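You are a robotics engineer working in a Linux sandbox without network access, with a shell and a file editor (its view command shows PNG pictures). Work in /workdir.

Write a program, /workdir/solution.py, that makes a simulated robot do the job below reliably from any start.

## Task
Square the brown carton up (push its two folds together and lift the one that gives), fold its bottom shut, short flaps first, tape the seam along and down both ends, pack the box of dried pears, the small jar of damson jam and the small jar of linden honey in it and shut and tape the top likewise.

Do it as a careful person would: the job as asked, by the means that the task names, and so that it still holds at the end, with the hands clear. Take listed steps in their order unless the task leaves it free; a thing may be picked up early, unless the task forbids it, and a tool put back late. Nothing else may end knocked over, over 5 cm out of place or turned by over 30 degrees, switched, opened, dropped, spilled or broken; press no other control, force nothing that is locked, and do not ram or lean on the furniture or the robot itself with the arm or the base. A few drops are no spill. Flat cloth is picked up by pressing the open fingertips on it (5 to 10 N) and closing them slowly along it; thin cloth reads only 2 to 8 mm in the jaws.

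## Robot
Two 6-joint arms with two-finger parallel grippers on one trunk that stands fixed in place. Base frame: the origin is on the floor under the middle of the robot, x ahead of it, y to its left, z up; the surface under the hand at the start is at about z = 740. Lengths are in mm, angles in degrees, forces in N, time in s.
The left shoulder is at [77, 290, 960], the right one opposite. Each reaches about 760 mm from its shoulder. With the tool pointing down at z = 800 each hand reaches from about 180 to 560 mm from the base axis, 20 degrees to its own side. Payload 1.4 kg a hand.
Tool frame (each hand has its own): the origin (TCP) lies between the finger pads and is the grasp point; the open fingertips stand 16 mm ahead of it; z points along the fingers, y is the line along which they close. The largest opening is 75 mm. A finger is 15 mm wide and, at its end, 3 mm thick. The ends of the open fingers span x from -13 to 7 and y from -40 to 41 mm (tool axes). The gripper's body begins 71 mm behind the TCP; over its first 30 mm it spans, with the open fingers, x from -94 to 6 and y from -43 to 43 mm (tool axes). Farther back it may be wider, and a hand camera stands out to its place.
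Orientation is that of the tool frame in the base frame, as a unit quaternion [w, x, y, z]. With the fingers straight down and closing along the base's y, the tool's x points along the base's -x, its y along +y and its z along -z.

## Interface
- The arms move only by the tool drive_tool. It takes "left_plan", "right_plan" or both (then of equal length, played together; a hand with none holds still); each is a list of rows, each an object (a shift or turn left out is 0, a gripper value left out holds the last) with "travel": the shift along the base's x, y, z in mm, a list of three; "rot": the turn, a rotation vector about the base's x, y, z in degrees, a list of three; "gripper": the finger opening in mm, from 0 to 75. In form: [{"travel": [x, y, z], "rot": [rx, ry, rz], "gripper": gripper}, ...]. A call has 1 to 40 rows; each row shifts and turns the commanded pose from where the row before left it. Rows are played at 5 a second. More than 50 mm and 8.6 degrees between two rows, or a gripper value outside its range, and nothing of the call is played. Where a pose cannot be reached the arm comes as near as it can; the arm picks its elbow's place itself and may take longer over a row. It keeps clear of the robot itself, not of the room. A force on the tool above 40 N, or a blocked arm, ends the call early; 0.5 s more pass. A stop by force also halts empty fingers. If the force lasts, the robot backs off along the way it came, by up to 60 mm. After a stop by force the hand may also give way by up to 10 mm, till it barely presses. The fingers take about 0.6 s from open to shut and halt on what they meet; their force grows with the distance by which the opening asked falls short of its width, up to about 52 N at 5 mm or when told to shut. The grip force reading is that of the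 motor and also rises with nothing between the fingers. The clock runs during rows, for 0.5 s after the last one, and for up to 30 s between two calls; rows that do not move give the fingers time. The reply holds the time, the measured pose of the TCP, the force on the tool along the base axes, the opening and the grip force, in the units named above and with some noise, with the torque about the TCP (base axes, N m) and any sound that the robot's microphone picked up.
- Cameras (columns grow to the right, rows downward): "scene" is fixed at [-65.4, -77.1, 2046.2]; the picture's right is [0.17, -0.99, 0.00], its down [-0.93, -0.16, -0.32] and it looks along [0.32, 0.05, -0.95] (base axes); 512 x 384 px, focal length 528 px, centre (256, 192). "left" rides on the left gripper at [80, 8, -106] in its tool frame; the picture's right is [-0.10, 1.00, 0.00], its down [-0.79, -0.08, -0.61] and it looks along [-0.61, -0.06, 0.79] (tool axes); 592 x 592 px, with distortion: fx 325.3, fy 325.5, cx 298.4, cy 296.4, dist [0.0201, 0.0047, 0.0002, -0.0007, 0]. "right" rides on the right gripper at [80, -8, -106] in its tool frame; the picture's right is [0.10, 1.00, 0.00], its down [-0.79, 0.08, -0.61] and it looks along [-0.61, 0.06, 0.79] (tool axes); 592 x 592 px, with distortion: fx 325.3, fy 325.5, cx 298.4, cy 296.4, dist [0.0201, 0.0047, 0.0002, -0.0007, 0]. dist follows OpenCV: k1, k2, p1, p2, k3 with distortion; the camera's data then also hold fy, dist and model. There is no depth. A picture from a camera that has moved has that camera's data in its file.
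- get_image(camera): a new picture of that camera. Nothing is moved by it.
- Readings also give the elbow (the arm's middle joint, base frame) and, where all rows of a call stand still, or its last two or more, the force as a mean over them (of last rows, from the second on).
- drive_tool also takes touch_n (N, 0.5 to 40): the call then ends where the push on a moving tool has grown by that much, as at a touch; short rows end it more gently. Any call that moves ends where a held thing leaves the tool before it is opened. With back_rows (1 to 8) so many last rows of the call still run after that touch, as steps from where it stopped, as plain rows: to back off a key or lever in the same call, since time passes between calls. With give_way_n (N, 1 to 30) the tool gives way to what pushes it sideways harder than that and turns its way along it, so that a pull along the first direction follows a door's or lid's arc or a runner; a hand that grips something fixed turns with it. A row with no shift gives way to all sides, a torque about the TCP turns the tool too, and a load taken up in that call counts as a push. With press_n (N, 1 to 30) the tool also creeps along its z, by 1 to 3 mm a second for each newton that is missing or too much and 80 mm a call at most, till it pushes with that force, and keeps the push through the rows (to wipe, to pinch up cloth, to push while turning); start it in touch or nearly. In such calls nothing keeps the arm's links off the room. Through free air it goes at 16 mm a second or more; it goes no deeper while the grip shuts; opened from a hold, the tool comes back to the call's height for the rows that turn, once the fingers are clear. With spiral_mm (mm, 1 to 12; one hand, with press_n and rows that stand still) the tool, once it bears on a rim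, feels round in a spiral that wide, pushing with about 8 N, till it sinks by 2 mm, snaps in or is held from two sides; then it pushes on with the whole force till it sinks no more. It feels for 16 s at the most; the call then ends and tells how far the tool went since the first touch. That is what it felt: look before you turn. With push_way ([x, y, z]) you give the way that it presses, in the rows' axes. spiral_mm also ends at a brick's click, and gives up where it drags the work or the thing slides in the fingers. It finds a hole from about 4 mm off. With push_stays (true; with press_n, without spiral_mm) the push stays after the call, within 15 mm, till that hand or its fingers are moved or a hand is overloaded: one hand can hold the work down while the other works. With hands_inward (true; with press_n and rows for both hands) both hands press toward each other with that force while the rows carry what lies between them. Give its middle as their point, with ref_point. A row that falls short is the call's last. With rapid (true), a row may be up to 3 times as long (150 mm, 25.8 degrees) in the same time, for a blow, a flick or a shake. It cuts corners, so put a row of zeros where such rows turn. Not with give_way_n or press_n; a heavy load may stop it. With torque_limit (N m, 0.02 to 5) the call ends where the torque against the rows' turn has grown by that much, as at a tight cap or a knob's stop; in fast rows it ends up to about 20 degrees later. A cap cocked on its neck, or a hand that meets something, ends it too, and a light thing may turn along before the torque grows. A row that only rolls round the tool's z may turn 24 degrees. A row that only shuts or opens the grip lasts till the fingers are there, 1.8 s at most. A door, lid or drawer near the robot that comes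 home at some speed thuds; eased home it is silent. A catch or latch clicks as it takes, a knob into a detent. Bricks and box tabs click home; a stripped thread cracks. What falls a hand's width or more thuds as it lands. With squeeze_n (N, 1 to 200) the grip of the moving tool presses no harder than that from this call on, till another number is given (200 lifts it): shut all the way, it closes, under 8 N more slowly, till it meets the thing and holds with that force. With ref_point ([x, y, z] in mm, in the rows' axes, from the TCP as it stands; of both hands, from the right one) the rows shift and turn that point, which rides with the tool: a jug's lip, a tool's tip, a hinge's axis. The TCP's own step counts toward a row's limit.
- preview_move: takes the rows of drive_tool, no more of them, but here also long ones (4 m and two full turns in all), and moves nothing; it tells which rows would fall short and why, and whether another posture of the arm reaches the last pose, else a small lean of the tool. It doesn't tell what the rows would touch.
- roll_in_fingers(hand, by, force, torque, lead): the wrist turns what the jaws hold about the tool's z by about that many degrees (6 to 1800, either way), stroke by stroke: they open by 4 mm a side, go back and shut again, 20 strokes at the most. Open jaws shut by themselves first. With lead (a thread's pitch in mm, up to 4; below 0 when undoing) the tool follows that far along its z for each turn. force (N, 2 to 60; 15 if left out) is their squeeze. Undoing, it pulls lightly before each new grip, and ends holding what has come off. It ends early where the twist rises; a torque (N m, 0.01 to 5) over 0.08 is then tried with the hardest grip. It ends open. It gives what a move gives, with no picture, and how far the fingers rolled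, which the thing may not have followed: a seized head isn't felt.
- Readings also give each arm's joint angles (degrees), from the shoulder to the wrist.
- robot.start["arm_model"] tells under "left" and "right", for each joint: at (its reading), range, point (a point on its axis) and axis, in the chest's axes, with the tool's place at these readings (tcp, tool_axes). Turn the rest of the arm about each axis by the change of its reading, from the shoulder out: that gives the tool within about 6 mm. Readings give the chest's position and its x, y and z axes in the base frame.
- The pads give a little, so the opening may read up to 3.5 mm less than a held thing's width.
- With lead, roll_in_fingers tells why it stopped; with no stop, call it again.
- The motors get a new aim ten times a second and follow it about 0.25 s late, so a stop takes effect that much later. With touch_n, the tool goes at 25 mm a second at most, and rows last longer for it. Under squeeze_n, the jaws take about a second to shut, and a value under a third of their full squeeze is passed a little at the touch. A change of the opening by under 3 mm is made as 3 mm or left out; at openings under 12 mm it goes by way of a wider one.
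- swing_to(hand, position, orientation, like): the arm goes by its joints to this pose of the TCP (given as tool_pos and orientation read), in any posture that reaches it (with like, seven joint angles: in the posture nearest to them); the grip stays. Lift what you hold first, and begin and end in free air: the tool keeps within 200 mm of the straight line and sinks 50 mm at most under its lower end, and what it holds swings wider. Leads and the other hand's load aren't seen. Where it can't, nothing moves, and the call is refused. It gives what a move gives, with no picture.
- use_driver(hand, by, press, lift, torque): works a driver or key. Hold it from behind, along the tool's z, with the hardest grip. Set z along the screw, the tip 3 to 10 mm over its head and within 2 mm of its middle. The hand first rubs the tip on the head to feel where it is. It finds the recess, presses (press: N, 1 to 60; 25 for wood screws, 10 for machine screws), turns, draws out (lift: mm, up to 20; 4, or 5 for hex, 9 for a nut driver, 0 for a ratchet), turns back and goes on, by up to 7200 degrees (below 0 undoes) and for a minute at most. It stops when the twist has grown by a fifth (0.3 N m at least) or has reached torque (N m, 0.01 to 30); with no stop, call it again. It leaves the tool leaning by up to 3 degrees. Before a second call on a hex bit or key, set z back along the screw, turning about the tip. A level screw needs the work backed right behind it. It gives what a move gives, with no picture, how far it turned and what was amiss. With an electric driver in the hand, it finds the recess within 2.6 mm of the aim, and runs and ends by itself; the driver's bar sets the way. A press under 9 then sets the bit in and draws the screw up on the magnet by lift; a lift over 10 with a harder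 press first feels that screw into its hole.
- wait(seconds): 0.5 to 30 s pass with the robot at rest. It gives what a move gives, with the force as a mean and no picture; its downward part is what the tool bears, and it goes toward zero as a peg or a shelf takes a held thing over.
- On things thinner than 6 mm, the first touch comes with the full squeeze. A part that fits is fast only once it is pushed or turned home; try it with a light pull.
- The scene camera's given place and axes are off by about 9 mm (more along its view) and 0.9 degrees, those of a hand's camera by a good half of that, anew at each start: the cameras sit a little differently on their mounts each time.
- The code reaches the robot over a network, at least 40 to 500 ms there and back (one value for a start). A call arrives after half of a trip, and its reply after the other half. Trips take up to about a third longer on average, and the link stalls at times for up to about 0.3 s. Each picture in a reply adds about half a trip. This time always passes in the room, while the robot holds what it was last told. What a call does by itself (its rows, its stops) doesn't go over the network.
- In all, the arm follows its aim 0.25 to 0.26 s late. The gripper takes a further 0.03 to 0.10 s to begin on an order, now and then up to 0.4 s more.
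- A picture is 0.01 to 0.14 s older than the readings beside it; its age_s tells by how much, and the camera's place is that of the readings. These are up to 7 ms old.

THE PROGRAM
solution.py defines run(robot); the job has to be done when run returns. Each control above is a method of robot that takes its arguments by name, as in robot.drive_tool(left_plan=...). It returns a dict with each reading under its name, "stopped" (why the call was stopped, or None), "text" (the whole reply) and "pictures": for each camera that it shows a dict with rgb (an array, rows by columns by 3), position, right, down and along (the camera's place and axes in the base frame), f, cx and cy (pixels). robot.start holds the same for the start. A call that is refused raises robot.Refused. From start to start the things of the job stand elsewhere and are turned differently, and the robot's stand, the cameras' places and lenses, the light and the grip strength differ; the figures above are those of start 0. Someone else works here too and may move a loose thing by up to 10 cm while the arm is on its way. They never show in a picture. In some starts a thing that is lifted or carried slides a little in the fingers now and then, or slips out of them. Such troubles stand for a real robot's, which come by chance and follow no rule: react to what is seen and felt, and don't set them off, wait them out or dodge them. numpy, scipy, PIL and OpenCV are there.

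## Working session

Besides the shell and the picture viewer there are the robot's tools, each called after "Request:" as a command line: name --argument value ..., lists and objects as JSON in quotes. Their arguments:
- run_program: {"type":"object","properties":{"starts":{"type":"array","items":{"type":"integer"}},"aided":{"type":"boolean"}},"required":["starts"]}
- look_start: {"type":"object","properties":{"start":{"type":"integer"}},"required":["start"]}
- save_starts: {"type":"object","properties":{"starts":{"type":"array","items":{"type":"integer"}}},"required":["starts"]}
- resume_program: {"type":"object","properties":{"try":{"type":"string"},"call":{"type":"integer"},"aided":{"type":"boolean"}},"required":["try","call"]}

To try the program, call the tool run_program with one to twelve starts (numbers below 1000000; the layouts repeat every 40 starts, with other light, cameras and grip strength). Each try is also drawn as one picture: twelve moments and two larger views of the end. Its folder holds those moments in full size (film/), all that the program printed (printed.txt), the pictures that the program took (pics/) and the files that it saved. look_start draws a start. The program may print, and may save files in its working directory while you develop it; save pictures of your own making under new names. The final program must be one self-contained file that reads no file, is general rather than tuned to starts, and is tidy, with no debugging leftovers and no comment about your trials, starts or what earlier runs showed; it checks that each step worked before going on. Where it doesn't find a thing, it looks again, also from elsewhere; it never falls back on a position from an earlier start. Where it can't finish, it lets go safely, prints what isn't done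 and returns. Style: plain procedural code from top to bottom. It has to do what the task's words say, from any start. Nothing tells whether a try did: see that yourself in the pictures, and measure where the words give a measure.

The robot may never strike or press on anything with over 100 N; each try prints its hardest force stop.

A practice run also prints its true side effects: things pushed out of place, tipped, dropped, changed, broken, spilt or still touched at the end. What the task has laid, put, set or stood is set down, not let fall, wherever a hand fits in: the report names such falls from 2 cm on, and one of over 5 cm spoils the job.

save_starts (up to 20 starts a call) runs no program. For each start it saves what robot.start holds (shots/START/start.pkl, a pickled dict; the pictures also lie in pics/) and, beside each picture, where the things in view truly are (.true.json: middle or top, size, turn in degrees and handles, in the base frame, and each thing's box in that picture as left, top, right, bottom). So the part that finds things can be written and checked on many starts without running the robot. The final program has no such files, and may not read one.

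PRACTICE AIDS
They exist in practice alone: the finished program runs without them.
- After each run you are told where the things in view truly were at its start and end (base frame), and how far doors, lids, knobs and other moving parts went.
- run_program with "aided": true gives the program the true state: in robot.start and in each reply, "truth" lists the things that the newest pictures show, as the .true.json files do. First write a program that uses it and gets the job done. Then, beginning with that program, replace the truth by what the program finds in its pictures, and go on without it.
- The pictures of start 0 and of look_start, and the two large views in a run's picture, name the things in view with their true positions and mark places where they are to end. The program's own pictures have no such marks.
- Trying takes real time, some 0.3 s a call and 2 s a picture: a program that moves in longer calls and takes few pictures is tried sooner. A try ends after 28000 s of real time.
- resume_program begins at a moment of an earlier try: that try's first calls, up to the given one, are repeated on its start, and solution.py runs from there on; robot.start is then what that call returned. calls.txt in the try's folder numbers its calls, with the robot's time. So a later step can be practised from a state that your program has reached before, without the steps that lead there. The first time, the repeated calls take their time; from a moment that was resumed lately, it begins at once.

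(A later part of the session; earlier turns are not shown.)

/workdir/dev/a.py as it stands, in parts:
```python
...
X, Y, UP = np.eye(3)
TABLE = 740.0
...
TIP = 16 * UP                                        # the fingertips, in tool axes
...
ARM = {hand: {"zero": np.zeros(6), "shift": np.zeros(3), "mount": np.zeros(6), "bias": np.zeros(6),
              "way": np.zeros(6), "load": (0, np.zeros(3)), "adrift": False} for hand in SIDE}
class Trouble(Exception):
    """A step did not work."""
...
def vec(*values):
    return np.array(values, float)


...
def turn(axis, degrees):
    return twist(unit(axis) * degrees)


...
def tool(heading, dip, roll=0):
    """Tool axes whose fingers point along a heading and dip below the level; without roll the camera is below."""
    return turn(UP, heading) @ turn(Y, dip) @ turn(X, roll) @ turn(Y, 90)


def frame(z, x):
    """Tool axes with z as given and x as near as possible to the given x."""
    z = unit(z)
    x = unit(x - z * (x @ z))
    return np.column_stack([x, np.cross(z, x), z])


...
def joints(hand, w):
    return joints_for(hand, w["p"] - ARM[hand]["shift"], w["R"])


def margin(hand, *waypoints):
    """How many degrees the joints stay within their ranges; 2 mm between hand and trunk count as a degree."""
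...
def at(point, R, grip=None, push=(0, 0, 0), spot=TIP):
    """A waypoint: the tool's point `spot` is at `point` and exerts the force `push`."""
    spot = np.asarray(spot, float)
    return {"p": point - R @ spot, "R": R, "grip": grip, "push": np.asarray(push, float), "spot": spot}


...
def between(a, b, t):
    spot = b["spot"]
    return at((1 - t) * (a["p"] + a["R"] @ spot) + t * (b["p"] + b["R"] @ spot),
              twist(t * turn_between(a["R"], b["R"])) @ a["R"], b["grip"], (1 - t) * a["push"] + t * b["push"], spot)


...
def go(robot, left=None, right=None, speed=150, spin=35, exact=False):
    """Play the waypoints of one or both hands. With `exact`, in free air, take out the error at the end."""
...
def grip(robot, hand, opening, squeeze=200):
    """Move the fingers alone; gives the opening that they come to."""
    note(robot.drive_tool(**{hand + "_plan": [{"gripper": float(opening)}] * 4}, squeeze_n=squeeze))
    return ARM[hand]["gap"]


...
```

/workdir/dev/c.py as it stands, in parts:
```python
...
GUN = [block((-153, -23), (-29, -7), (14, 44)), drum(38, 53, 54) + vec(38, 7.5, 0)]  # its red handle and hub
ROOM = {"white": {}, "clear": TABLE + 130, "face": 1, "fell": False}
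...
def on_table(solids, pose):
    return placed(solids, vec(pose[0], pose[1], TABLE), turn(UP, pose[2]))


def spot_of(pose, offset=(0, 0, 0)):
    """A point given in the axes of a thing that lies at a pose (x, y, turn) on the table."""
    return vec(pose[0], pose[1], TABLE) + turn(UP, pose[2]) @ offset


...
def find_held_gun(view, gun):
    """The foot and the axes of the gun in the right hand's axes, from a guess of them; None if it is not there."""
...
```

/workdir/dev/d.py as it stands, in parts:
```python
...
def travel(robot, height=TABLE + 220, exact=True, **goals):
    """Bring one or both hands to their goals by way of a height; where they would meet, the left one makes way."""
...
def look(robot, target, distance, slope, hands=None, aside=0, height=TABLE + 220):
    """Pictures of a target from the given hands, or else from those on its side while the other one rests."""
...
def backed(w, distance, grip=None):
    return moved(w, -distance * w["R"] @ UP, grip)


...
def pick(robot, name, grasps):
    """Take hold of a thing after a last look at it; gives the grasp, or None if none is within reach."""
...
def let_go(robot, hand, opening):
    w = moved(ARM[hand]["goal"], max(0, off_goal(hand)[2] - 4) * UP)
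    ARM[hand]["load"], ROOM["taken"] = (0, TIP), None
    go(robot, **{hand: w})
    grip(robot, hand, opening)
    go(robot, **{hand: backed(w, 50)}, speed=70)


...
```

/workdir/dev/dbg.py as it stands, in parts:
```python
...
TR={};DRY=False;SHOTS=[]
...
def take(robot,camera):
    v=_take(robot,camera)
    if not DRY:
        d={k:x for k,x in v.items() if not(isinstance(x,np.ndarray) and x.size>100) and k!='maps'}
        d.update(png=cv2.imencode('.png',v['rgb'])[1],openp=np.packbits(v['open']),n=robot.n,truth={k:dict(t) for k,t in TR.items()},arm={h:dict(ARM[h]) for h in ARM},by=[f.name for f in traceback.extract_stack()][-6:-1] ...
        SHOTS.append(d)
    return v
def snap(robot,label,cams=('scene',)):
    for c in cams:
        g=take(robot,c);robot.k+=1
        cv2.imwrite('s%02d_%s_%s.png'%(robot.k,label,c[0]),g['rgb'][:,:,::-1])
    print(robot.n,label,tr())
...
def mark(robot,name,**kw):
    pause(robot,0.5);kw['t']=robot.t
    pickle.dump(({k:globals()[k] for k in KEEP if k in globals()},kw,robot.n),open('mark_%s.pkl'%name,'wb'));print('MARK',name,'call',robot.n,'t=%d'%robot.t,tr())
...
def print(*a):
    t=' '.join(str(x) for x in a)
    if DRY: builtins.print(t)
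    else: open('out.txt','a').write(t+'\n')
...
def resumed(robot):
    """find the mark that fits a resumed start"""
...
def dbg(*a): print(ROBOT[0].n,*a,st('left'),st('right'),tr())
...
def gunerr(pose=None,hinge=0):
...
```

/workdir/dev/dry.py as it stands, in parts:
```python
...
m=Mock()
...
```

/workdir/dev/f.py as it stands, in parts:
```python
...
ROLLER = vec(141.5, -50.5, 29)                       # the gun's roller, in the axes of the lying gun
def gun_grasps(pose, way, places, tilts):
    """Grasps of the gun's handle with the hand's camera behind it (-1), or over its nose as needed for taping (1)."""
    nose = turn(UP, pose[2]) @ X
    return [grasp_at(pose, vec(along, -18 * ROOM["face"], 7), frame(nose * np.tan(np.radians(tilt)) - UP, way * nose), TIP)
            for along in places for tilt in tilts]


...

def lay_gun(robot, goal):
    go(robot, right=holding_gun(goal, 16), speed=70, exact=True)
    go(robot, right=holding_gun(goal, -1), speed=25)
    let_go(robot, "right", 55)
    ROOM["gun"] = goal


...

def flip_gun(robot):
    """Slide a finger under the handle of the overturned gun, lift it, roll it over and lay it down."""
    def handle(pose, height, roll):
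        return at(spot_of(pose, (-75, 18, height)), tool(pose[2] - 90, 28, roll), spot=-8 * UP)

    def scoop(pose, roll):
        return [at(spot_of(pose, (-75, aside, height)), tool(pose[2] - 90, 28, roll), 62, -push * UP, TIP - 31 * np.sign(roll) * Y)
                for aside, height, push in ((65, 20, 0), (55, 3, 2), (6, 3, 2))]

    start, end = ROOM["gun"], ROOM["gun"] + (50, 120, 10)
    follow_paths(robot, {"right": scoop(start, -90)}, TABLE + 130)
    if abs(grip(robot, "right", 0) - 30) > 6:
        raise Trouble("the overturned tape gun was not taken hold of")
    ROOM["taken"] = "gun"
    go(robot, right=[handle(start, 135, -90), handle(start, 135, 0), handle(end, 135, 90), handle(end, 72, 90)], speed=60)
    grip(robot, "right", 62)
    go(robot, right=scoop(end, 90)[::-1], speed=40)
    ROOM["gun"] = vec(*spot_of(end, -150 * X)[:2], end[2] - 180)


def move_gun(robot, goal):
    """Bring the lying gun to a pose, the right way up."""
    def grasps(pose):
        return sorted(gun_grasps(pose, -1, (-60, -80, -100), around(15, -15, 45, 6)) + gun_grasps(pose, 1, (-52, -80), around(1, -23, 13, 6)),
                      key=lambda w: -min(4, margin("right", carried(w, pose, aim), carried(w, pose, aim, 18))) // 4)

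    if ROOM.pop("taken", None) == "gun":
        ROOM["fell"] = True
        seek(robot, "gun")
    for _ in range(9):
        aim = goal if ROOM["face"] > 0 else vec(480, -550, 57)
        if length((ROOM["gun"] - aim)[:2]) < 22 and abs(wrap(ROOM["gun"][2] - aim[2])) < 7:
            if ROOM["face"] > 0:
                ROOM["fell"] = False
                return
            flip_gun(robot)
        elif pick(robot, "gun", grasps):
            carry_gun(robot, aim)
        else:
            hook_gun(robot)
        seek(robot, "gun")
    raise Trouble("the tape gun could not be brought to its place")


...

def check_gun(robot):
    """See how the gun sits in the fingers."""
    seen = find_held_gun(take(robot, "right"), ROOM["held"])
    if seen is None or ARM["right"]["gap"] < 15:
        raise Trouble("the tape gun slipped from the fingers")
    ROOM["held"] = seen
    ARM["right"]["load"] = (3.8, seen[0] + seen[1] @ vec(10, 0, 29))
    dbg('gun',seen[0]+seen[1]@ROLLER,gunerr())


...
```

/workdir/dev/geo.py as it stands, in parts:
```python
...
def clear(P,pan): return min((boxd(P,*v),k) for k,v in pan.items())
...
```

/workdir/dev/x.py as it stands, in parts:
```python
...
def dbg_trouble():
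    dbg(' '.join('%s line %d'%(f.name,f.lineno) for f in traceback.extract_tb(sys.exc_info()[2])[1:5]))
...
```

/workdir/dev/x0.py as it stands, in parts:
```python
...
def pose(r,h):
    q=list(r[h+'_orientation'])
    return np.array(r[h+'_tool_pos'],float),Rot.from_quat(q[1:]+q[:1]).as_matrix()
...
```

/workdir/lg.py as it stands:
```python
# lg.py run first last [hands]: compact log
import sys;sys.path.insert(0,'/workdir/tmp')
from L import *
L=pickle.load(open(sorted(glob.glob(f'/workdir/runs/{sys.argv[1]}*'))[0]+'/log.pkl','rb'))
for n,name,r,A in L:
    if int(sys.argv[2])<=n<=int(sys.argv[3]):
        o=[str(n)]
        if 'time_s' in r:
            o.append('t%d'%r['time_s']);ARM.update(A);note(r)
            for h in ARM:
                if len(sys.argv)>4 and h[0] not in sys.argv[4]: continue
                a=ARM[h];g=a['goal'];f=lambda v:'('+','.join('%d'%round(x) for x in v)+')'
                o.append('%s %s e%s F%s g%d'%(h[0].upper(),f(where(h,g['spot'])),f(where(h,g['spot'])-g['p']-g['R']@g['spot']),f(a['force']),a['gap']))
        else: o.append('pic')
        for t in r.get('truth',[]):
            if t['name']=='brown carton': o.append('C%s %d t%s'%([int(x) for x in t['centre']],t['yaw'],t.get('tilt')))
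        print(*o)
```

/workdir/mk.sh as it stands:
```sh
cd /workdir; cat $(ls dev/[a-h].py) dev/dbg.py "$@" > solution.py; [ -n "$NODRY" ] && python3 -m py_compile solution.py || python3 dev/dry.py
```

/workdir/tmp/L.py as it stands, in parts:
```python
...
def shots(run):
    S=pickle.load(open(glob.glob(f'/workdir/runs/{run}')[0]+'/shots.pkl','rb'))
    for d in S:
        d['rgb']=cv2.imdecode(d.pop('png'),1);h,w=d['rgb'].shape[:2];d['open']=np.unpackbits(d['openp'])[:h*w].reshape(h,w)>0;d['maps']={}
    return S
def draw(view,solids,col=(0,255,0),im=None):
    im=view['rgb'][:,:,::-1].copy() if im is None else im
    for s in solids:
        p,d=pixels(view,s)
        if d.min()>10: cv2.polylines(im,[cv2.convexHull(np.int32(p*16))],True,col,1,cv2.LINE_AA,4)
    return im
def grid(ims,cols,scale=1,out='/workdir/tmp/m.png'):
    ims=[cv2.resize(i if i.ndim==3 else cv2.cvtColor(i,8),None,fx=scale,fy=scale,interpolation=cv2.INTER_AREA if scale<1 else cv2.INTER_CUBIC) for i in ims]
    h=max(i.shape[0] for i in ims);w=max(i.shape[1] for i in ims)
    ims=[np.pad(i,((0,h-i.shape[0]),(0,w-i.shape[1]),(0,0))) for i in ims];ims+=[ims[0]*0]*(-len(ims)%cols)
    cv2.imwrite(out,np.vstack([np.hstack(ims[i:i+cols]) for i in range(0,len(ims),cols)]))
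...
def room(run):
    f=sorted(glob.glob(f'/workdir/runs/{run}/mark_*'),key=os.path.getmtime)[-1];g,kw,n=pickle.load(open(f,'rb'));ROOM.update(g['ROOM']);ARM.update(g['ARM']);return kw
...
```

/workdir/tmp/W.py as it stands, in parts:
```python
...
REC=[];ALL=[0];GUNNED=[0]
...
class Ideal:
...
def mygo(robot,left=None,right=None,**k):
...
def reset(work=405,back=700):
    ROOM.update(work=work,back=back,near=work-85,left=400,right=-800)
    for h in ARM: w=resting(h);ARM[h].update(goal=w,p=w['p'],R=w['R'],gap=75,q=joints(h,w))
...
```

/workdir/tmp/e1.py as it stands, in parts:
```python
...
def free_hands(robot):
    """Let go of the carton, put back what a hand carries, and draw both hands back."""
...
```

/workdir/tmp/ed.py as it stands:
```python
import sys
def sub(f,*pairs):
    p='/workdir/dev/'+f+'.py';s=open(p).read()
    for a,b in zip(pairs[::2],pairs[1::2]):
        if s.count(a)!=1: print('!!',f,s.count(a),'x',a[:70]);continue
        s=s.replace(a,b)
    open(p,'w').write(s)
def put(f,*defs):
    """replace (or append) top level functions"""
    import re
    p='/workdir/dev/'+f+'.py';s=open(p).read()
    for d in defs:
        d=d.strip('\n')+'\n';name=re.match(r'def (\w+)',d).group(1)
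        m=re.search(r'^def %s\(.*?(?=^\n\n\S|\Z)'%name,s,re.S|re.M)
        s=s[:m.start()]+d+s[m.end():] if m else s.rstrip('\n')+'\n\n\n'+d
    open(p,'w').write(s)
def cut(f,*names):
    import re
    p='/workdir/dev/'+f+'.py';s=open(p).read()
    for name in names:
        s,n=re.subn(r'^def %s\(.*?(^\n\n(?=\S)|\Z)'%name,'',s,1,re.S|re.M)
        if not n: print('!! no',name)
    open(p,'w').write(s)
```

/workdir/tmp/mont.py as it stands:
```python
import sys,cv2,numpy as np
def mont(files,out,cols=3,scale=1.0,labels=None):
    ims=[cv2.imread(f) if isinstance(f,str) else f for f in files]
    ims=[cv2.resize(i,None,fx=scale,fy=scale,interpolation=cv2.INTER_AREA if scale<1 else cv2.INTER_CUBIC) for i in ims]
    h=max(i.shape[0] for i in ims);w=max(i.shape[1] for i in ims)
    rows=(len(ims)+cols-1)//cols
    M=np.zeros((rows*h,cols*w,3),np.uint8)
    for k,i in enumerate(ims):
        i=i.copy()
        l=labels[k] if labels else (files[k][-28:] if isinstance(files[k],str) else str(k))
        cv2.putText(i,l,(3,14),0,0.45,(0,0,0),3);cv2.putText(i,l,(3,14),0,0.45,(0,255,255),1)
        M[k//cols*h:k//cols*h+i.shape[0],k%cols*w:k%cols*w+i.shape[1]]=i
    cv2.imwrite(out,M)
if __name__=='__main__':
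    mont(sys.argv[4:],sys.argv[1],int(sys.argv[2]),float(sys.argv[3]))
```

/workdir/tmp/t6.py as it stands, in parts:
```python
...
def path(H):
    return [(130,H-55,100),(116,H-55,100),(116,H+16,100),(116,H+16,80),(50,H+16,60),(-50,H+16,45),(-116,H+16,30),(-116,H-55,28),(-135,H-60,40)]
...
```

```bash
cd /workdir && for s in 2 7 12; do cut -c1-250 runs/083_start$s/out.txt | grep -v "^{" ; done; python3 lg.py 083_start2 62 74 r
```

```text
MARK g0 call 47 t=71 C[303, -167, 742] y-74 t0
55 pick gun [ 422. -558.   21.] err [3.8 5.7]
gun [ 448.2 -539.2   58.8] {'name': 'red tape gun', 'centre': [450.0, -540.0, 769.0], 'size': [307.0, 125.0, 58.0], 'yaw': 58.0, 'tilt': 0, 'foot_top_z': [740.0, 798.0], 'handles': [[415.0, -628.0, 769.0]]}
MARK g1 call 65 t=100 C[303, -167, 742] y-74 t0
   ! 67 stopped in row 10 (right hand): the force on the tool passed its limit at 40 N (the readings are from after the stop); the commanded pose is now the measured one
a move was stopped (stopped in row 10 (right hand): the force on the tool passed its limit at 40 N (the readings are from after the stop); the commanded pose is now the measured one)
68 flip_gun line 1536 follow_paths line 1127 go line 310 play line 270 L e-1,0,-2 F0,0,0 g0 R e0,2,-2 F0,0,0 g62 C[303, -167, 742] y-74 t0
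78 flipped [ 479.  -557.9   58.8] L e-1,-1,-1 F0,0,1 g20 R e-4,1,3 F0,-2,1 g75 C[303, -167, 742] y-74 t0
MARK g2 call 94 t=146 C[303, -167, 742] y-74 t0
END call 94 t=146 cpu=18
MARK g0 call 46 t=85 C[521, -188, 742] y-121 t0
55 pick gun [ 565. -585.   -1.] err [-5.3  1. ]
gun [ 450.9 -533.9   56.9] {'name': 'red tape gun', 'centre': [460.0, -534.0, 769.0], 'size': [307.0, 125.0, 58.0], 'yaw': 56.0, 'tilt': 0, 'foot_top_z': [739.0, 800.0], 'handles': [[422.0, -622.0, 769.0]]}
MARK g1 call 68 t=128 C[521, -188, 745] y-121 t2
   ! 70 stopped in row 10 (right hand): the force on the tool passed its limit at 40 N (the readings are from after the stop); the commanded pose is now the measured one
a move was stopped (stopped in row 10 (right hand): the force on the tool passed its limit at 40 N (the readings are from after the stop); the commanded pose is now the measured one)
71 flip_gun line 1536 follow_paths line 1127 go line 310 play line 270 L e-1,1,-2 F0,0,0 g0 R e0,1,-1 F0,0,0 g62 C[521, -188, 745] y-121 t2
81 flipped [ 481.1 -553.6   56.9] L e0,1,1 F1,1,2 g20 R e-7,1,0 F0,0,1 g75 C[521, -188, 745] y-121 t2
MARK g2 call 97 t=184 C[521, -188, 745] y-121 t2
END call 97 t=184 cpu=17
MARK g0 call 44 t=69 C[520, -94, 742] y-101 t0
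52 pick gun [ 494. -446.   32.] err [-2.9  0.5]
gun [ 449.9 -534.6   58.3] {'name': 'red tape gun', 'centre': [456.0, -533.0, 769.0], 'size': [307.0, 125.0, 58.0], 'yaw': 57.0, 'tilt': 0, 'foot_top_z': [740.0, 798.0], 'handles': [[420.0, -621.0, 769.0]]}
MARK g1 call 64 t=101 C[520, -94, 742] y-101 t0
   ! 66 stopped in row 10 (right hand): the force on the tool passed its limit at 40 N (the readings are from after the stop); the commanded pose is now the measured one
a move was stopped (stopped in row 10 (right hand): the force on the tool passed its limit at 40 N (the readings are from after the stop); the commanded pose is now the measured one)
67 flip_gun line 1536 follow_paths line 1127 go line 310 play line 270 L e-1,0,-2 F-1,-1,0 g0 R e-1,2,-2 F0,0,0 g62 C[520, -94, 742] y-101 t0
77 flipped [ 480.5 -553.5   58.3] L e-1,0,1 F2,2,2 g20 R e-6,1,0 F1,-1,0 g75 C[520, -94, 742] y-101 t0
MARK g2 call 93 t=148 C[520, -94, 742] y-101 t0
END call 93 t=148 cpu=18
62 t97 R (444,-528,738) e(-6,3,-2) F(2,-2,0) g74 C[303, -167, 742] -74 t0
63 t98 R (449,-531,739) e(0,-1,-1) F(2,-1,1) g74 C[303, -167, 742] -74 t0
64 pic C[303, -167, 742] -74 t0
65 t100 R (449,-530,739) e(-1,0,-1) F(2,-2,2) g74 C[303, -167, 742] -74 t0
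66 t104 R (384,-589,760) e(-1,-1,0) F(-1,1,3) g61 C[303, -167, 742] -74 t0
67 t107 R (419,-611,743) e(-16,8,0) F(1,-1,0) g61 C[303, -167, 742] -74 t0
68 t108 R (431,-617,769) e(0,2,-2) F(0,0,0) g61 C[303, -167, 742] -74 t0
69 t109 R (431,-617,769) e(0,2,-2) F(1,1,0) g61 C[303, -167, 742] -74 t0
70 t110 R (431,-617,769) e(0,2,-2) F(1,1,0) g61 C[303, -167, 742] -74 t0
71 t112 R (431,-617,769) e(0,2,-2) F(0,1,0) g61 C[303, -167, 742] -74 t0
72 t113 R (431,-617,769) e(0,2,-2) F(0,-1,0) g61 C[303, -167, 742] -74 t0
73 t114 R (431,-617,769) e(0,2,-2) F(0,0,0) g61 C[303, -167, 742] -74 t0
74 t115 R (431,-617,769) e(0,2,-2) F(1,0,-1) g61 C[303, -167, 742] -74 t0
```

```bash
cd /workdir && cat > dev/x1.py <<'E'
def main(robot):
    resumed(robot)
    ROOM['gun'][:2]=spot_of(ROOM['gun'],-36*Y)[:2]
    U=-105
    def handle(pose, height, roll): return at(spot_of(pose, (U, 18, height)), tool(pose[2] - 90, 28, roll), spot=-8 * UP)
    def sc(pose, roll,aside,height,push): return at(spot_of(pose, (U, aside, height)), tool(pose[2] - 90, 28, roll), 62, -push * UP, TIP - 31 * np.sign(roll) * Y)
    start, end = ROOM["gun"], ROOM["gun"] + (50, 120, 10)
    travel(robot,TABLE+130,right=sc(start,-90,65,20,0))
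    try:
        for k in ((55,3,2),(42,3,2),(30,3,2),(22,3,2),(14,3,2),(6,3,2)):
            go(robot,right=sc(start,-90,*k),speed=20);dbg(k)
            if k[0] in(55,22,6): snap(robot,'a',('right',));print(TR['red tape gun'])
    except Trouble as e: print(e);snap(robot,'e',('right','scene'))
    print(grip(robot,'right',0));dbg('g');snap(robot,'g',('right',))
    for w in [handle(start, 135, -90), handle(start, 135, 0), handle(end, 135, 90), handle(end, 72, 90)]:
        go(robot,right=w,speed=60);dbg('h');snap(robot,'h',('scene','right'));print(TR['red tape gun'])
    grip(robot, "right", 62)
    go(robot,right=[sc(end,90,*k) for k in ((6,3,2),(55,3,2),(65,20,0))],speed=25)
    ROOM["gun"] = vec(*spot_of(end, 2*U * X)[:2], end[2] - 180)
    dbg('flipped',ROOM['gun'])
    for d,s,a in ((380,55,0),(300,70,0),(380,55,25),(380,55,-25)):
        look(robot, spot_of(ROOM['gun']), d, s, ("right",),a)
    look(robot,vec(550, -400, TABLE),420,43)
    print(TR['red tape gun'])
    mark(robot,'g2')
E
NODRY=1 ./mk.sh dev/x.py dev/x1.py
```

```text
(no output)
```

Request:
resume_program --try "083_start2" --call 65 --aided true

```text
start 2: the program ran to its end; ended at 117 s after 14 calls; force stops 0; side effects: parcel gun is still touched; picture: runs/084_start2/film.png
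truly, at the start (base frame, mm): brown carton middle [303.0, -167.0, 742.0], turned -74.0 degrees; box of dried pears middle [481.0, 174.0, 770.0], turned -117.0 degrees; brown carton inside top [260.0, -180.0, 813.0], turned -74.0 degrees; small jar of damson jam middle [334.0, 103.0, 776.0], turned -139.0 degrees; small jar of linden honey middle [562.0, -18.0, 776.0], turned -33.0 degrees; brown carton back wall middle [342.0, -301.0, 751.0], turned to 178.0 degrees (shut 90.0, open 0.0); brown carton back top flap middle [425.0, -277.0, 751.0], turned to 0.0 degrees (shut 90.0, open 0.0); brown carton front top flap middle [386.0, -143.0, 742.0], turned to 0.0 degrees (shut 90.0, open 0.0); brown carton left wall middle [295.0, -138.0, 748.0], turned to 2.0 degrees (shut 90.0, open 0.0); brown carton left top flap middle [374.0, -115.0, 748.0], turned to 0.0 degrees (shut 90.0, open 0.0); brown carton back bottom flap middle [259.0, -326.0, 751.0], turned to 0.0 degrees (shut 90.0, open 0.0); brown carton front bottom flap middle [220.0, -191.0, 742.0], turned to 0.0 degrees (shut 90.0, open 0.0); brown carton left bottom flap middle [216.0, -161.0, 748.0], turned to 0.0 degrees (shut 90.0, open 0.0); folded green t-shirt middle [377.0, 690.0, 771.0], turned -89.0 degrees; folded blue t-shirt middle [380.0, 694.0, 750.0], turned -91.0 degrees; red tape gun middle [418.0, -563.0, 769.0], turned 21.0 degrees
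truly, at the end (base frame, mm): brown carton middle [303.0, -167.0, 742.0], turned -74.0 degrees; box of dried pears middle [481.0, 174.0, 770.0], turned -117.0 degrees; brown carton inside top [260.0, -180.0, 813.0], turned -74.0 degrees; small jar of damson jam middle [334.0, 103.0, 776.0], turned -139.0 degrees; small jar of linden honey middle [562.0, -18.0, 776.0], turned -33.0 degrees; red tape gun middle [492.0, -567.0, 828.0], turned 26.0 degrees; brown carton right wall middle [351.0, -331.0, 744.0], turned to 2.0 degrees (shut 90.0, open 0.0); brown carton right top flap middle [430.0, -307.0, 744.0], turned to -0.0 degrees (shut 90.0, open 0.0); brown carton back wall middle [342.0, -301.0, 751.0], turned to 178.0 degrees (shut 90.0, open 0.0); brown carton back bottom flap middle [259.0, -326.0, 751.0], turned to 0.0 degrees (shut 90.0, open 0.0); brown carton back top flap middle [425.0, -277.0, 751.0], turned to 0.0 degrees (shut 90.0, open 0.0); folded green t-shirt middle [377.0, 690.0, 771.0], turned -89.0 degrees; folded blue t-shirt middle [380.0, 694.0, 750.0], turned -91.0 degrees
truly, parts that move: brown carton back wall turns from 90 (shut) to 0 (open) degrees: 178 at the start, 178 to 178 on the way, 178 at the end; brown carton back top flap turns from 90 (shut) to 0 (open) degrees: 0 at the start, 0 to 0 on the way, 0 at the end; brown carton front top flap turns from 90 (shut) to 0 (open) degrees: 0 at the start, 0 to 0 on the way, 0 at the end; brown carton left wall turns from 90 (shut) to 0 (open) degrees: 2 at the start, 2 to 2 on the way, 2 at the end; brown carton left top flap turns from 90 (shut) to 0 (open) degrees: 0 at the start, 0 to 0 on the way, 0 at the end; brown carton back bottom flap turns from 90 (shut) to 0 (open)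 degrees: 0 at the start, 0 to 0 on the way, 0 at the end; brown carton front bottom flap turns from 90 (shut) to 0 (open) degrees: 0 at the start, 0 to 0 on the way, 0 at the end; brown carton left bottom flap turns from 90 (shut) to 0 (open) degrees: 0 at the start, 0 to 0 on the way, 0 at the end
```

```bash
cd /workdir && sed -e "s/C\[303.*//; s/'name': 'red tape gun', //; s/'size[^]]*\],//" runs/084_start2/out.txt | cut -c1-200; python3 tmp/mont.py tmp/m.png 3 0.62 runs/084_start2/s0*.png
```

```text
resumed 083_start2/mark_g1.pkl
67 (55, 3, 2) L e-1,0,-2 F1,0,0 g0 R e-7,3,0 F-4,3,8 g61 
68 a 
{'centre': [450.0, -540.0, 769.0],  'yaw': 58.0, 'tilt': 0, 'foot_top_z': [740.0, 798.0], 'handles': [[415.0, -628.0, 769.0]]}
69 (42, 3, 2) L e-1,0,-2 F0,0,1 g0 R e-7,2,0 F-6,6,9 g61 
70 (30, 3, 2) L e-1,0,-2 F1,0,1 g0 R e-9,1,0 F-5,4,8 g61 
71 (22, 3, 2) L e-1,0,-2 F1,0,1 g0 R e-9,0,0 F-4,3,6 g62 
72 a 
{'centre': [450.0, -540.0, 769.0],  'yaw': 58.0, 'tilt': 0, 'foot_top_z': [740.0, 798.0], 'handles': [[415.0, -628.0, 769.0]]}
73 (14, 3, 2) L e-1,0,-2 F0,0,1 g0 R e-10,0,-1 F-6,4,8 g61 
74 (6, 3, 2) L e-1,0,-2 F1,0,1 g0 R e-8,-2,0 F-4,3,6 g62 
75 a 
{'centre': [451.0, -541.0, 769.0],  'yaw': 59.0, 'tilt': 0, 'foot_top_z': [740.0, 798.0], 'handles': [[418.0, -630.0, 769.0]]}
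39.8
76 g L e-1,0,-2 F0,0,0 g0 R e-11,1,-9 F-4,1,4 g40 
77 g 
78 h L e-1,0,-2 F0,0,1 g0 R e-10,8,-19 F1,-1,-5 g34 
run line 1910 main line 1991 snap line 1885 take line 1877 take line 384 KeyError('scene')
END call 79 t=117 cpu=0
```

View /workdir/tmp/m.png

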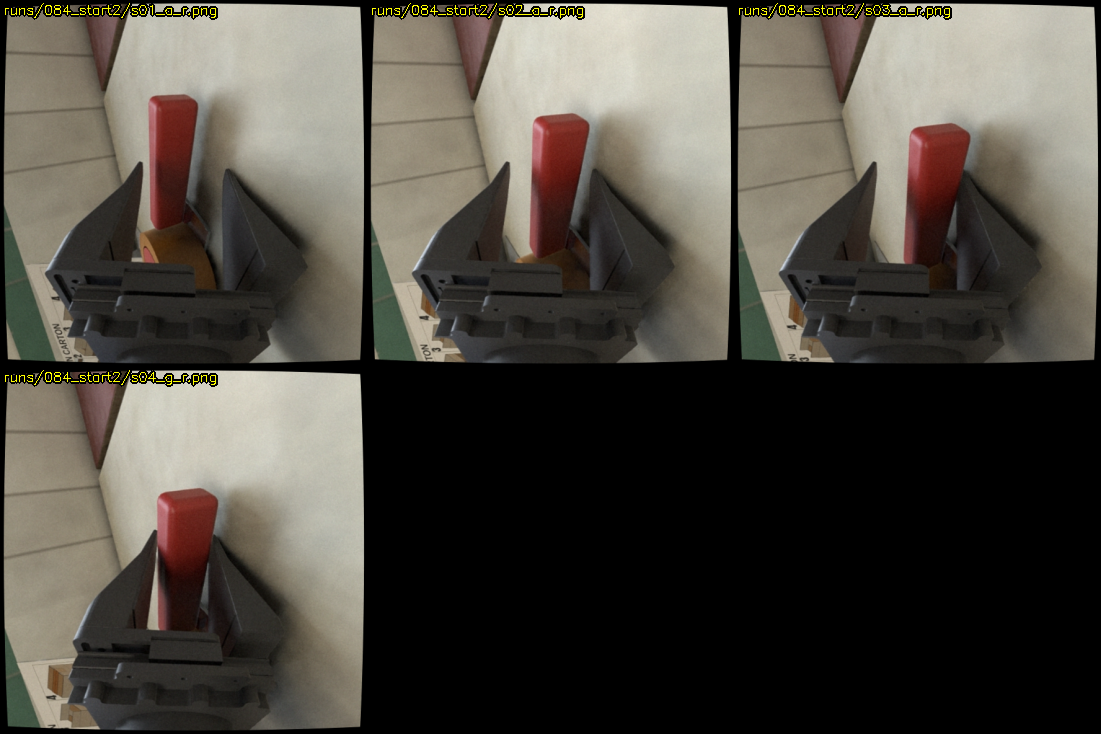

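```bash
cd /workdir && python3 - <<'E'
import sys;sys.path.insert(0,'tmp')
from ed import *
put('f','''
def flip_gun(robot):
    """Stand the overturned gun on its nose, swing the slack fingers round its handle, and lay it down on its other side."""
    def tipped(angle, swung, lift):
        cos, sin = np.cos(np.radians(angle)), np.sin(np.radians(angle))
        return at(spot_of(pose, handle * (cos, 1, abs(cos)) + (264 * sin + lift) * UP), W @ turn(Y, angle - swung) @ axes.T, spot=foot + axes @ handle)

    if not pick(robot, "gun", lambda place: gun_grasps(place, -1, (-94,), (36,))):
        raise Trouble("the overturned tape gun is out of reach")
    pose, (foot, axes), handle = ROOM["gun"], ROOM["held"], vec(-110, -18 * ROOM["face"], 29)
    W = turn(UP, pose[2])
    go(robot, right=[tipped(angle, 0, 14) for angle in range(0, 91, 15)], speed=80, exact=True)
    go(robot, right=tipped(90, 0, -2), speed=25)
    dbg('on end')
    ARM["right"]["load"] = (0.1, TIP)
    grip(robot, "right", 0, 3)
    go(robot, right=[tipped(90, swung, 0) for swung in range(0, 126, 25)], spin=25)
    grip(robot, "right", 0)
    dbg('swung')
    end, turned = tipped(180, 125, 0), pose + (0, 0, 180)
    hold_gun(end["R"].T @ (spot_of(turned) - end["p"]), end["R"].T @ turn(UP, turned[2]))
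    go(robot, right=[tipped(angle, 125, 16) for angle in range(90, 181, 15)], speed=80)
    lay_gun(robot, turned)
''','''
def check_gun(robot):
    """See how the gun sits in the fingers."""
    seen = find_held_gun(take(robot, "right"), ROOM["held"])
    if seen is None or ARM["right"]["gap"] < 15:
        raise Trouble("the tape gun slipped from the fingers")
    hold_gun(*seen)
    dbg('gun',seen[0]+seen[1]@ROLLER,gunerr())
''')
sub('f','def lay_gun(robot, goal):','''def hold_gun(foot, axes):
    """Note where the gun's foot and axes are in those of the right hand."""
    ROOM["held"], ARM["right"]["load"] = (foot, axes), (3.8, foot + axes @ vec(10, 0, 29))


def lay_gun(robot, goal):''')
E
cd tmp && cat > t68.py <<'E'
from W import *
import L
L.off_goal=lambda h:np.zeros(3)
def pk(r,n,g):
    w=g(ROOM['gun'])[0];ROOM['held']=(w['spot'],w['R'].T@turn(UP,ROOM['gun'][2]));ARM['right']['goal']=backed(w,60);mygo(r,right=w);return w
L.pick=pk
def f(x,y,a):
    reset(400,650);REC.clear();ROOM['face']=-1;ROOM['gun']=vec(x,y,a);flip_gun(Ideal());return int(min(m[1] for k,m in REC))
for y in (-450,-510):
  for x in (370,395,420,445):
    print(x,y,[f(x,y,a) for a in (40,50,60,70,80)],[f(x,y,a-180) for a in (40,50,60,70,80)])
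E
python3 t68.py
```

```text
370 -450 [-29, -20, -24, -37, -46] [-62, -50, -38, -23, -26]
395 -450 [-37, -25, -21, -37, -49] [-70, -67, -45, -28, -30]
420 -450 [-51, -33, -19, -38, -53] [-69, -66, -60, -34, -42]
445 -450 [-51, -46, -26, -40, -64] [-83, -66, -60, -50, -40]
370 -510 [-27, -21, -38, -50, -64] [-66, -48, -29, -33, -48]
395 -510 [-36, -21, -38, -54, -70] [-66, -60, -37, -42, -46]
420 -510 [-47, -29, -39, -63, -68] [-71, -60, -51, -40, -60]
445 -510 [-57, -42, -41, -61, -66] [-94, -75, -51, -51, -76]
```

```bash
cd /workdir/tmp && cat > t70.py <<'E'
from W import *
reset(400,650)
# joints for tool leaning lam toward heading a, at point (x,y,h)
for a in (60,-120):
  for (x,y,h,lam) in ((340,-545,29,36),(400,-450,160,6),(400,-450,250,-24),(400,-450,270,-54),(400,-450,265,-20),(400,-450,265,0),(400,-450,265,35),(400,-450,265,71),(430,-400,200,26),(450,-355,29,-19)):
    n=turn(UP,a)@X;R=turn(UP,a)@turn(Y,-lam)@frame(-UP,-X);w=at(vec(x,y,TABLE+h),R,spot=-6*UP)
    print(a,h,lam,joints('right',w).round(),int(margin('right',w)))
E
python3 t70.py
```

```text
60 29 36 [ -50.   44.   97.   53.   56. -114.] 4
60 160 6 [-20.  25.  93.  61.  84. -80.] 27
60 250 -24 [ -9.  31.  71.  87. 112. -67.] 1
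60 270 -54 [ -2.  45.  63. 105. 136. -48.] -17
60 265 -20 [-10.  30.  68.  89. 109. -69.] -1
60 265 0 [-17.  25.  70.  85.  90. -77.] 2
60 265 35 [-32.  23.  74.  85.  55. -93.] 2
60 265 71 [ -45.   36.   72.  109.   24. -129.] -21
60 200 26 [-20.  22.  88.  65.  64. -79.] 23
60 29 -19 [  3.  55.  80.  55. 106. -55.] 32
-120 29 36 [-32.  37. 110.  32. 126.  87.] 30
-120 160 6 [-28.  24.  95.  62.  96.  92.] 25
-120 250 -24 [-40.  24.  81.  79.  66.  79.] 9
-120 270 -54 [-47.  34.  80.  89.  39.  62.] 0
-120 265 -20 [-39.  24.  77.  82.  70.  81.] 5
-120 265 0 [-31.  22.  74.  84.  90.  89.] 3
-120 265 35 [-15.  28.  66.  96. 124. 108.] -7
-120 265 71 [ -4.  48.  54. 129. 148. 146.] -41
-120 200 26 [-11.  30.  77.  83. 114. 111.] 5
-120 29 -19 [-22.  40. 110.  27.  71.  99.] 19
```

```bash
cd /workdir/tmp && cat > t70.py <<'E'
from W import *
reset(400,650);ROOM['face']=-1
handle=vec(-110,18,29)
def path(pose,bank,tilt,sw):
    g=gun_grasps(pose,-1,(-110+22*np.tan(np.radians(tilt)),),(tilt,))[0];W=turn(UP,pose[2]);foot,axes=g['spot'],g['R'].T@W
    def tipped(angle,swung,lift=10):
        cos,sin=np.cos(np.radians(angle)),np.sin(np.radians(angle));B=W@turn(X,bank*sin)
        h=29*abs(cos)+12*sin-(B@turn(Y,angle)@vec(251.5,32.5,0))[2]
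        return at(spot_of(pose,(-70*cos-40,18,h+lift)),B@turn(Y,angle-swung)@axes.T,spot=foot+axes@handle)
    return [g,backed(g,60)]+[tipped(a,0) for a in (30,60,75,90)]+[tipped(90,s) for s in np.linspace(0,sw,6)]+[tipped(a,sw) for a in (105,120,150,180)]
res=[]
for x,y,a,bank in itertools.product((340,370,400,430),(-440,-480,-520,-560),(40,50,60,70,-140,-130,-120,-110,-100),(15,25,35)):
    p=path(vec(x,y,a),-bank*np.sign(a),36,125);res.append((int(margin('right',*p)),x,y,a,bank))
for s in (1,-1):
  for b in (15,25,35): print([r for r in sorted(res)[::-1] if r[3]*s>0 and r[4]==b][:7])
E
python3 t70.py
```

```text
[(-9, 400, -440, 50, 15), (-10, 430, -480, 50, 15), (-10, 400, -560, 40, 15), (-10, 340, -440, 40, 15), (-11, 370, -480, 40, 15), (-12, 370, -520, 40, 15), (-13, 400, -520, 40, 15)]
[(-7, 430, -440, 50, 25), (-7, 400, -520, 40, 25), (-7, 370, -480, 40, 25), (-8, 430, -560, 40, 25), (-9, 400, -440, 50, 25), (-9, 400, -480, 40, 25), (-9, 370, -440, 40, 25)]
[(2, 430, -440, 50, 35), (0, 430, -560, 40, 35), (-1, 430, -520, 40, 35), (-7, 400, -480, 40, 35), (-7, 400, -520, 40, 35), (-7, 370, -440, 40, 35), (-7, 370, -480, 40, 35)]
[(-7, 370, -520, -110, 15), (-7, 340, -520, -110, 15), (-8, 400, -520, -110, 15), (-9, 340, -480, -100, 15), (-10, 430, -520, -110, 15), (-10, 370, -480, -100, 15), (-11, 400, -480, -100, 15)]
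[(0, 430, -480, -100, 25), (0, 400, -480, -100, 25), (0, 370, -480, -100, 25), (0, 340, -480, -100, 25), (-6, 370, -560, -110, 25), (-7, 400, -560, -110, 25), (-7, 340, -520, -110, 25)]
[(7, 400, -560, -110, 35), (5, 370, -560, -110, 35), (3, 430, -560, -110, 35), (3, 340, -560, -110, 35), (0, 430, -520, -100, 35), (0, 400, -520, -100, 35), (0, 370, -520, -100, 35)]
```

```bash
cd /workdir/tmp && cat > t70.py <<'E'
from W import *
reset(400,650);ROOM['face']=-1
handle=vec(-110,18,29)
def path(pose,bank,tilt,phi,lam,dl):
    g=gun_grasps(pose,-1,(-110+22*np.tan(np.radians(tilt)),),(tilt,))[0];foot,axes=g['spot'],g['R'].T@turn(UP,pose[2])
    def tipped(angle,lean,lift=0):
        cos,sin=np.cos(np.radians(angle)),np.sin(np.radians(angle));p=pose+dl*UP*np.interp(angle,(phi,180-phi),(0,1))
        B=turn(UP,p[2])@turn(X,bank*np.interp(angle,(phi,90,180-phi),(0,1,0)))
        h=29*abs(cos)+12*sin-(B@turn(Y,angle)@vec(251.5,32.5,0))[2]
        return at(spot_of(p,(-110*cos,18,h+lift)),B@turn(Y,tilt-lean)@axes.T,spot=foot+axes@handle)
    return [g,backed(g,60),tipped(phi/2,(lam+tilt)/2)]+[tipped(a,lam+phi-a,12) for a in np.linspace(phi,180-phi,7)]+[tipped(180,-15)]
res=[]
for x,y,a,bank,phi,dlam,dl in itertools.product((380,410),(-460,-510),(35,45,55,65,-135,-125,-115,-105,-95),(25,),(45,55),(-10,5),(0,15,30)):
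    p=path(vec(x,y,a),-bank*np.sign(a),21,phi,90-phi+dlam,dl*np.sign(a));res.append((int(margin('right',*p)),x,y,a,phi,dlam,dl))
for s in (1,-1):
  for dl in (0,15,30): print([r for r in sorted(res)[::-1] if r[3]*s>0 and r[6]==dl][:5])
E
python3 t70.py
```

```text
[(-5, 380, -460, 65, 55, -10, 0), (-5, 380, -510, 65, 55, -10, 0), (-6, 380, -460, 55, 55, 5, 0), (-6, 380, -510, 55, 55, 5, 0), (-7, 410, -510, 65, 55, -10, 0)]
[(2, 410, -460, 55, 55, 5, 15), (1, 380, -460, 65, 55, -10, 15), (1, 380, -460, 55, 55, 5, 15), (1, 380, -510, 55, 55, -10, 15), (0, 410, -460, 65, 55, -10, 15)]
[(8, 410, -460, 55, 45, -10, 30), (8, 410, -510, 45, 55, -10, 30), (7, 410, -460, 55, 55, -10, 30), (7, 410, -510, 45, 45, -10, 30), (7, 380, -460, 55, 55, -10, 30)]
[(-6, 380, -460, -125, 55, -10, 0), (-8, 380, -460, -115, 55, 5, 0), (-9, 380, -460, -125, 45, -10, 0), (-12, 410, -460, -125, 55, -10, 0), (-12, 380, -460, -115, 45, 5, 0)]
[(0, 380, -460, -105, 55, 5, 15), (0, 380, -460, -115, 55, -10, 15), (0, 380, -460, -115, 45, -10, 15), (-1, 410, -460, -105, 55, 5, 15), (-1, 380, -460, -105, 45, 5, 15)]
[(8, 380, -460, -105, 45, -10, 30), (6, 380, -460, -105, 55, -10, 30), (5, 380, -510, -105, 55, 5, 30), (5, 380, -510, -105, 45, 5, 30), (4, 410, -460, -95, 45, 5, 30)]
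```

```bash
cd /workdir && python3 - <<'E'
import sys;sys.path.insert(0,'tmp')
from ed import *
put('f','''
def flip_gun(robot):
    """Turn the overturned gun over its nose: it pivots in slack fingers while it leans on the table, and is held fast between."""
    def tipped(angle, lean, lift):
        cos, sin = np.cos(np.radians(angle)), np.sin(np.radians(angle))
        place = pose - np.interp(angle, (48, 132), (0, 38)) * UP
        W = turn(UP, place[2]) @ turn(X, np.interp(angle, (48, 90, 132), (0, 25, 0)))
        height = 29 * abs(cos) + 12 * sin - (W @ turn(Y, angle) @ (ROLLER * (1, ROOM["face"], 1) - handle))[2] + lift
        return at(spot_of(place, handle * (cos, 1, 0) + height * UP), W @ turn(Y, 21 - lean) @ axes.T, spot=foot + axes @ handle)

    if not pick(robot, "gun", lambda place: gun_grasps(place, -1, (-102,), (21,))):
        raise Trouble("the overturned tape gun is out of reach")
    pose, (foot, axes), handle = ROOM["gun"], ROOM["held"], vec(-110, -18 * ROOM["face"], 29)
    for weight, squeeze, steps in ((2, 6, ((0, 21, 0), (48, 33, 0))), (3.8, 200, ((48, 33, 14), (132, -51, 14))), (2, 6, ((132, -51, 0), (180, -15, 0)))):
        ARM["right"]["load"] = (weight, TIP)
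        grip(robot, "right", 0, squeeze)
        go(robot, right=[tipped(*step) for step in np.linspace(*steps, 7)], speed=70, spin=25)
        dbg('tipped',TR.get('red tape gun'));take(robot,'right')
    let_go(robot, "right", 55)
    ROOM["gun"] = pose + 142 * UP
''')
sub('f','vec(480, -550, 57)','vec(max(390, ROOM["near"] + 70), -470, -102)')
E
cd tmp && cat > t68.py <<'E'
from W import *
import L
L.off_goal=lambda h:np.zeros(3);L.TR={}
def pk(r,n,g):
    w=g(ROOM['gun'])[0];ROOM['held']=(w['spot'],w['R'].T@turn(UP,ROOM['gun'][2]));ARM['right']['goal']=backed(w,60);mygo(r,right=w);return w
L.pick=pk
def f(x,y,a):
    reset(400,650);REC.clear();ROOM['face']=-1;ROOM['gun']=vec(x,y,a);flip_gun(Ideal());return int(min(m[1] for k,m in REC))
for y in (-450,-470,-490):
  print(y,*[[f(x,y,a) for a in (-116,-109,-102,-95,-88)] for x in (370,395,420,445)])
E
python3 t68.py; cd ..; cat > dev/x1.py <<'E'
def main(robot):
    resumed(robot)
    move_gun(robot,vec(410,-500,-102));mark(robot,'g3')
    try: flip_gun(robot)
    except Trouble as e: print(e);dbg_trouble();free_hands(robot)
    dbg('flipped',ROOM['gun'])
    for d,s,a in ((380,55,0),(300,70,0),(380,55,25),(380,55,-25)):
        look(robot, spot_of(ROOM['gun']), d, s, ("right",),a)
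    look(robot,vec(550, -400, TABLE),420,43)
    print(TR['red tape gun'])
    mark(robot,'g2')
E
NODRY=1 ./mk.sh dev/x.py dev/x1.py
```

```text
-450 [-7, -5, 1, 8, 0] [-5, 0, 6, 10, 0] [-11, -3, 3, 10, 1] [-21, -9, -1, 6, 1]
-470 [-7, -5, 1, 4, -4] [-4, 2, 8, 6, -3] [-9, -2, 5, 7, -3] [-20, -8, 0, 8, -3]
-490 [-7, -5, 1, 0, -9] [-2, 3, 10, 1, -8] [-8, 0, 6, 3, -9] [-21, -7, 2, 4, -10]
```

Request:
resume_program --try "083_start2" --call 65 --aided true

```text
start 2: the program ran to its end; ended at 197 s after 56 calls; force stops 0; side effects: none; picture: runs/085_start2/film.png
truly, at the start (base frame, mm): brown carton middle [303.0, -167.0, 742.0], turned -74.0 degrees; box of dried pears middle [481.0, 174.0, 770.0], turned -117.0 degrees; brown carton inside top [260.0, -180.0, 813.0], turned -74.0 degrees; small jar of damson jam middle [334.0, 103.0, 776.0], turned -139.0 degrees; small jar of linden honey middle [562.0, -18.0, 776.0], turned -33.0 degrees; brown carton back wall middle [342.0, -301.0, 751.0], turned to 178.0 degrees (shut 90.0, open 0.0); brown carton back top flap middle [425.0, -277.0, 751.0], turned to 0.0 degrees (shut 90.0, open 0.0); brown carton front top flap middle [386.0, -143.0, 742.0], turned to 0.0 degrees (shut 90.0, open 0.0); brown carton left wall middle [295.0, -138.0, 748.0], turned to 2.0 degrees (shut 90.0, open 0.0); brown carton left top flap middle [374.0, -115.0, 748.0], turned to 0.0 degrees (shut 90.0, open 0.0); brown carton back bottom flap middle [259.0, -326.0, 751.0], turned to 0.0 degrees (shut 90.0, open 0.0); brown carton front bottom flap middle [220.0, -191.0, 742.0], turned to 0.0 degrees (shut 90.0, open 0.0); brown carton left bottom flap middle [216.0, -161.0, 748.0], turned to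 0.0 degrees (shut 90.0, open 0.0); folded green t-shirt middle [377.0, 690.0, 771.0], turned -89.0 degrees; folded blue t-shirt middle [380.0, 694.0, 750.0], turned -91.0 degrees; red tape gun middle [418.0, -563.0, 769.0], turned 21.0 degrees
truly, at the end (base frame, mm): box of dried pears middle [481.0, 174.0, 770.0], turned -117.0 degrees; brown carton inside top [261.0, -185.0, 813.0], turned -71.0 degrees; small jar of damson jam middle [334.0, 103.0, 776.0], turned -139.0 degrees; small jar of linden honey middle [562.0, -18.0, 776.0], turned -33.0 degrees; brown carton back wall middle [348.0, -303.0, 751.0], turned to 178.0 degrees (shut 90.0, open 0.0); brown carton back bottom flap middle [267.0, -330.0, 751.0], turned to -0.0 degrees (shut 90.0, open 0.0); brown carton back top flap middle [430.0, -275.0, 751.0], turned to 0.0 degrees (shut 90.0, open 0.0); red tape gun middle [403.0, -509.0, 767.0], turned 41.0 degrees; brown carton front bottom flap middle [222.0, -198.0, 742.0], turned to 0.0 degrees (shut 90.0, open 0.0); brown carton front top flap middle [385.0, -143.0, 742.0], turned to -0.0 degrees (shut 90.0, open 0.0); brown carton left wall middle [294.0, -142.0, 748.0], turned to 2.0 degrees (shut 90.0, open 0.0); brown carton left bottom flap middle [216.0, -168.0, 748.0], turned to 0.0 degrees (shut 90.0, open 0.0); brown carton left top flap middle [372.0, -115.0, 748.0], turned to 0.0 degrees (shut 90.0, open 0.0); folded green t-shirt middle [377.0, 690.0, 771.0], turned -89.0 degrees; folded blue t-shirt middle [380.0, 694.0, 750.0], turned -91.0 degrees
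truly, parts that move: brown carton back wall turns from 90 (shut) to 0 (open) degrees: 178 at the start, 178 to 178 on the way, 178 at the end; brown carton back top flap turns from 90 (shut) to 0 (open) degrees: 0 at the start, 0 to 0 on the way, 0 at the end; brown carton front top flap turns from 90 (shut) to 0 (open) degrees: 0 at the start, 0 to 0 on the way, -0 at the end; brown carton left wall turns from 90 (shut) to 0 (open) degrees: 2 at the start, 2 to 2 on the way, 2 at the end; brown carton left top flap turns from 90 (shut) to 0 (open) degrees: 0 at the start, 0 to 0 on the way, 0 at the end; brown carton back bottom flap turns from 90 (shut) to 0 (open) degrees: 0 at the start, 0 to 0 on the way, -0 at the end; brown carton front bottom flap turns from 90 (shut) to 0 (open) degrees: 0 at the start, 0 to 0 on the way, 0 at the end; brown carton left bottom flap turns from 90 (shut) to 0 (open) degrees: 0 at the start, 0 to 0 on the way, 0 at the end
```

```bash
cd /workdir; sed -e "s/C\[30.*//; s/{'name.*}//; s/L e.*R e/R e/" runs/085_start2/out.txt | cut -c1-200; tail -3 runs/085_start2/out.txt | head -1; cd tmp; python3 - <<'E'
from L import *
room('085_start2');S=shots('085_start2');print(len(S))
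t=S[-1]['truth']['red tape gun'];pose=vec(*t['centre'][:2],t['yaw'])
M=[s*(1,-1,-1)+(0,0,56) for s in GUN]
grid([draw(v,on_table(M,pose)) for v in S[-5:-1]]+[S[-8]['rgb'][:,:,::-1],S[-7]['rgb'][:,:,::-1]],3,0.66)
E
```

```text
resumed 083_start2/mark_g1.pkl
73 pick gun [ 451. -533.   58.] err [-0.1  6.7]
MARK g3 call 84 t=136 
93 pick gun [ 408. -504. -101.] err [13.2 -2.6]
95 tipped  R e0,-1,-10 F0,0,-5 g22 
98 tipped  R e-1,-1,-4 F1,1,-2 g22 
101 tipped  R e3,4,8 F-1,1,4 g22 
105 flipped [ 408.2 -503.6   40.6] R e1,-3,-6 F1,1,-2 g55 

MARK g2 call 121 t=197 
END call 121 t=197 cpu=2
{'name': 'red tape gun', 'centre': [403.0, -509.0, 767.0], 'size': [307.0, 125.0, 58.0], 'yaw': 41.0, 'tilt': 176, 'foot_top_z': [727.0, 808.0], 'handles': [[321.0, -557.0, 761.0]]}
11
```

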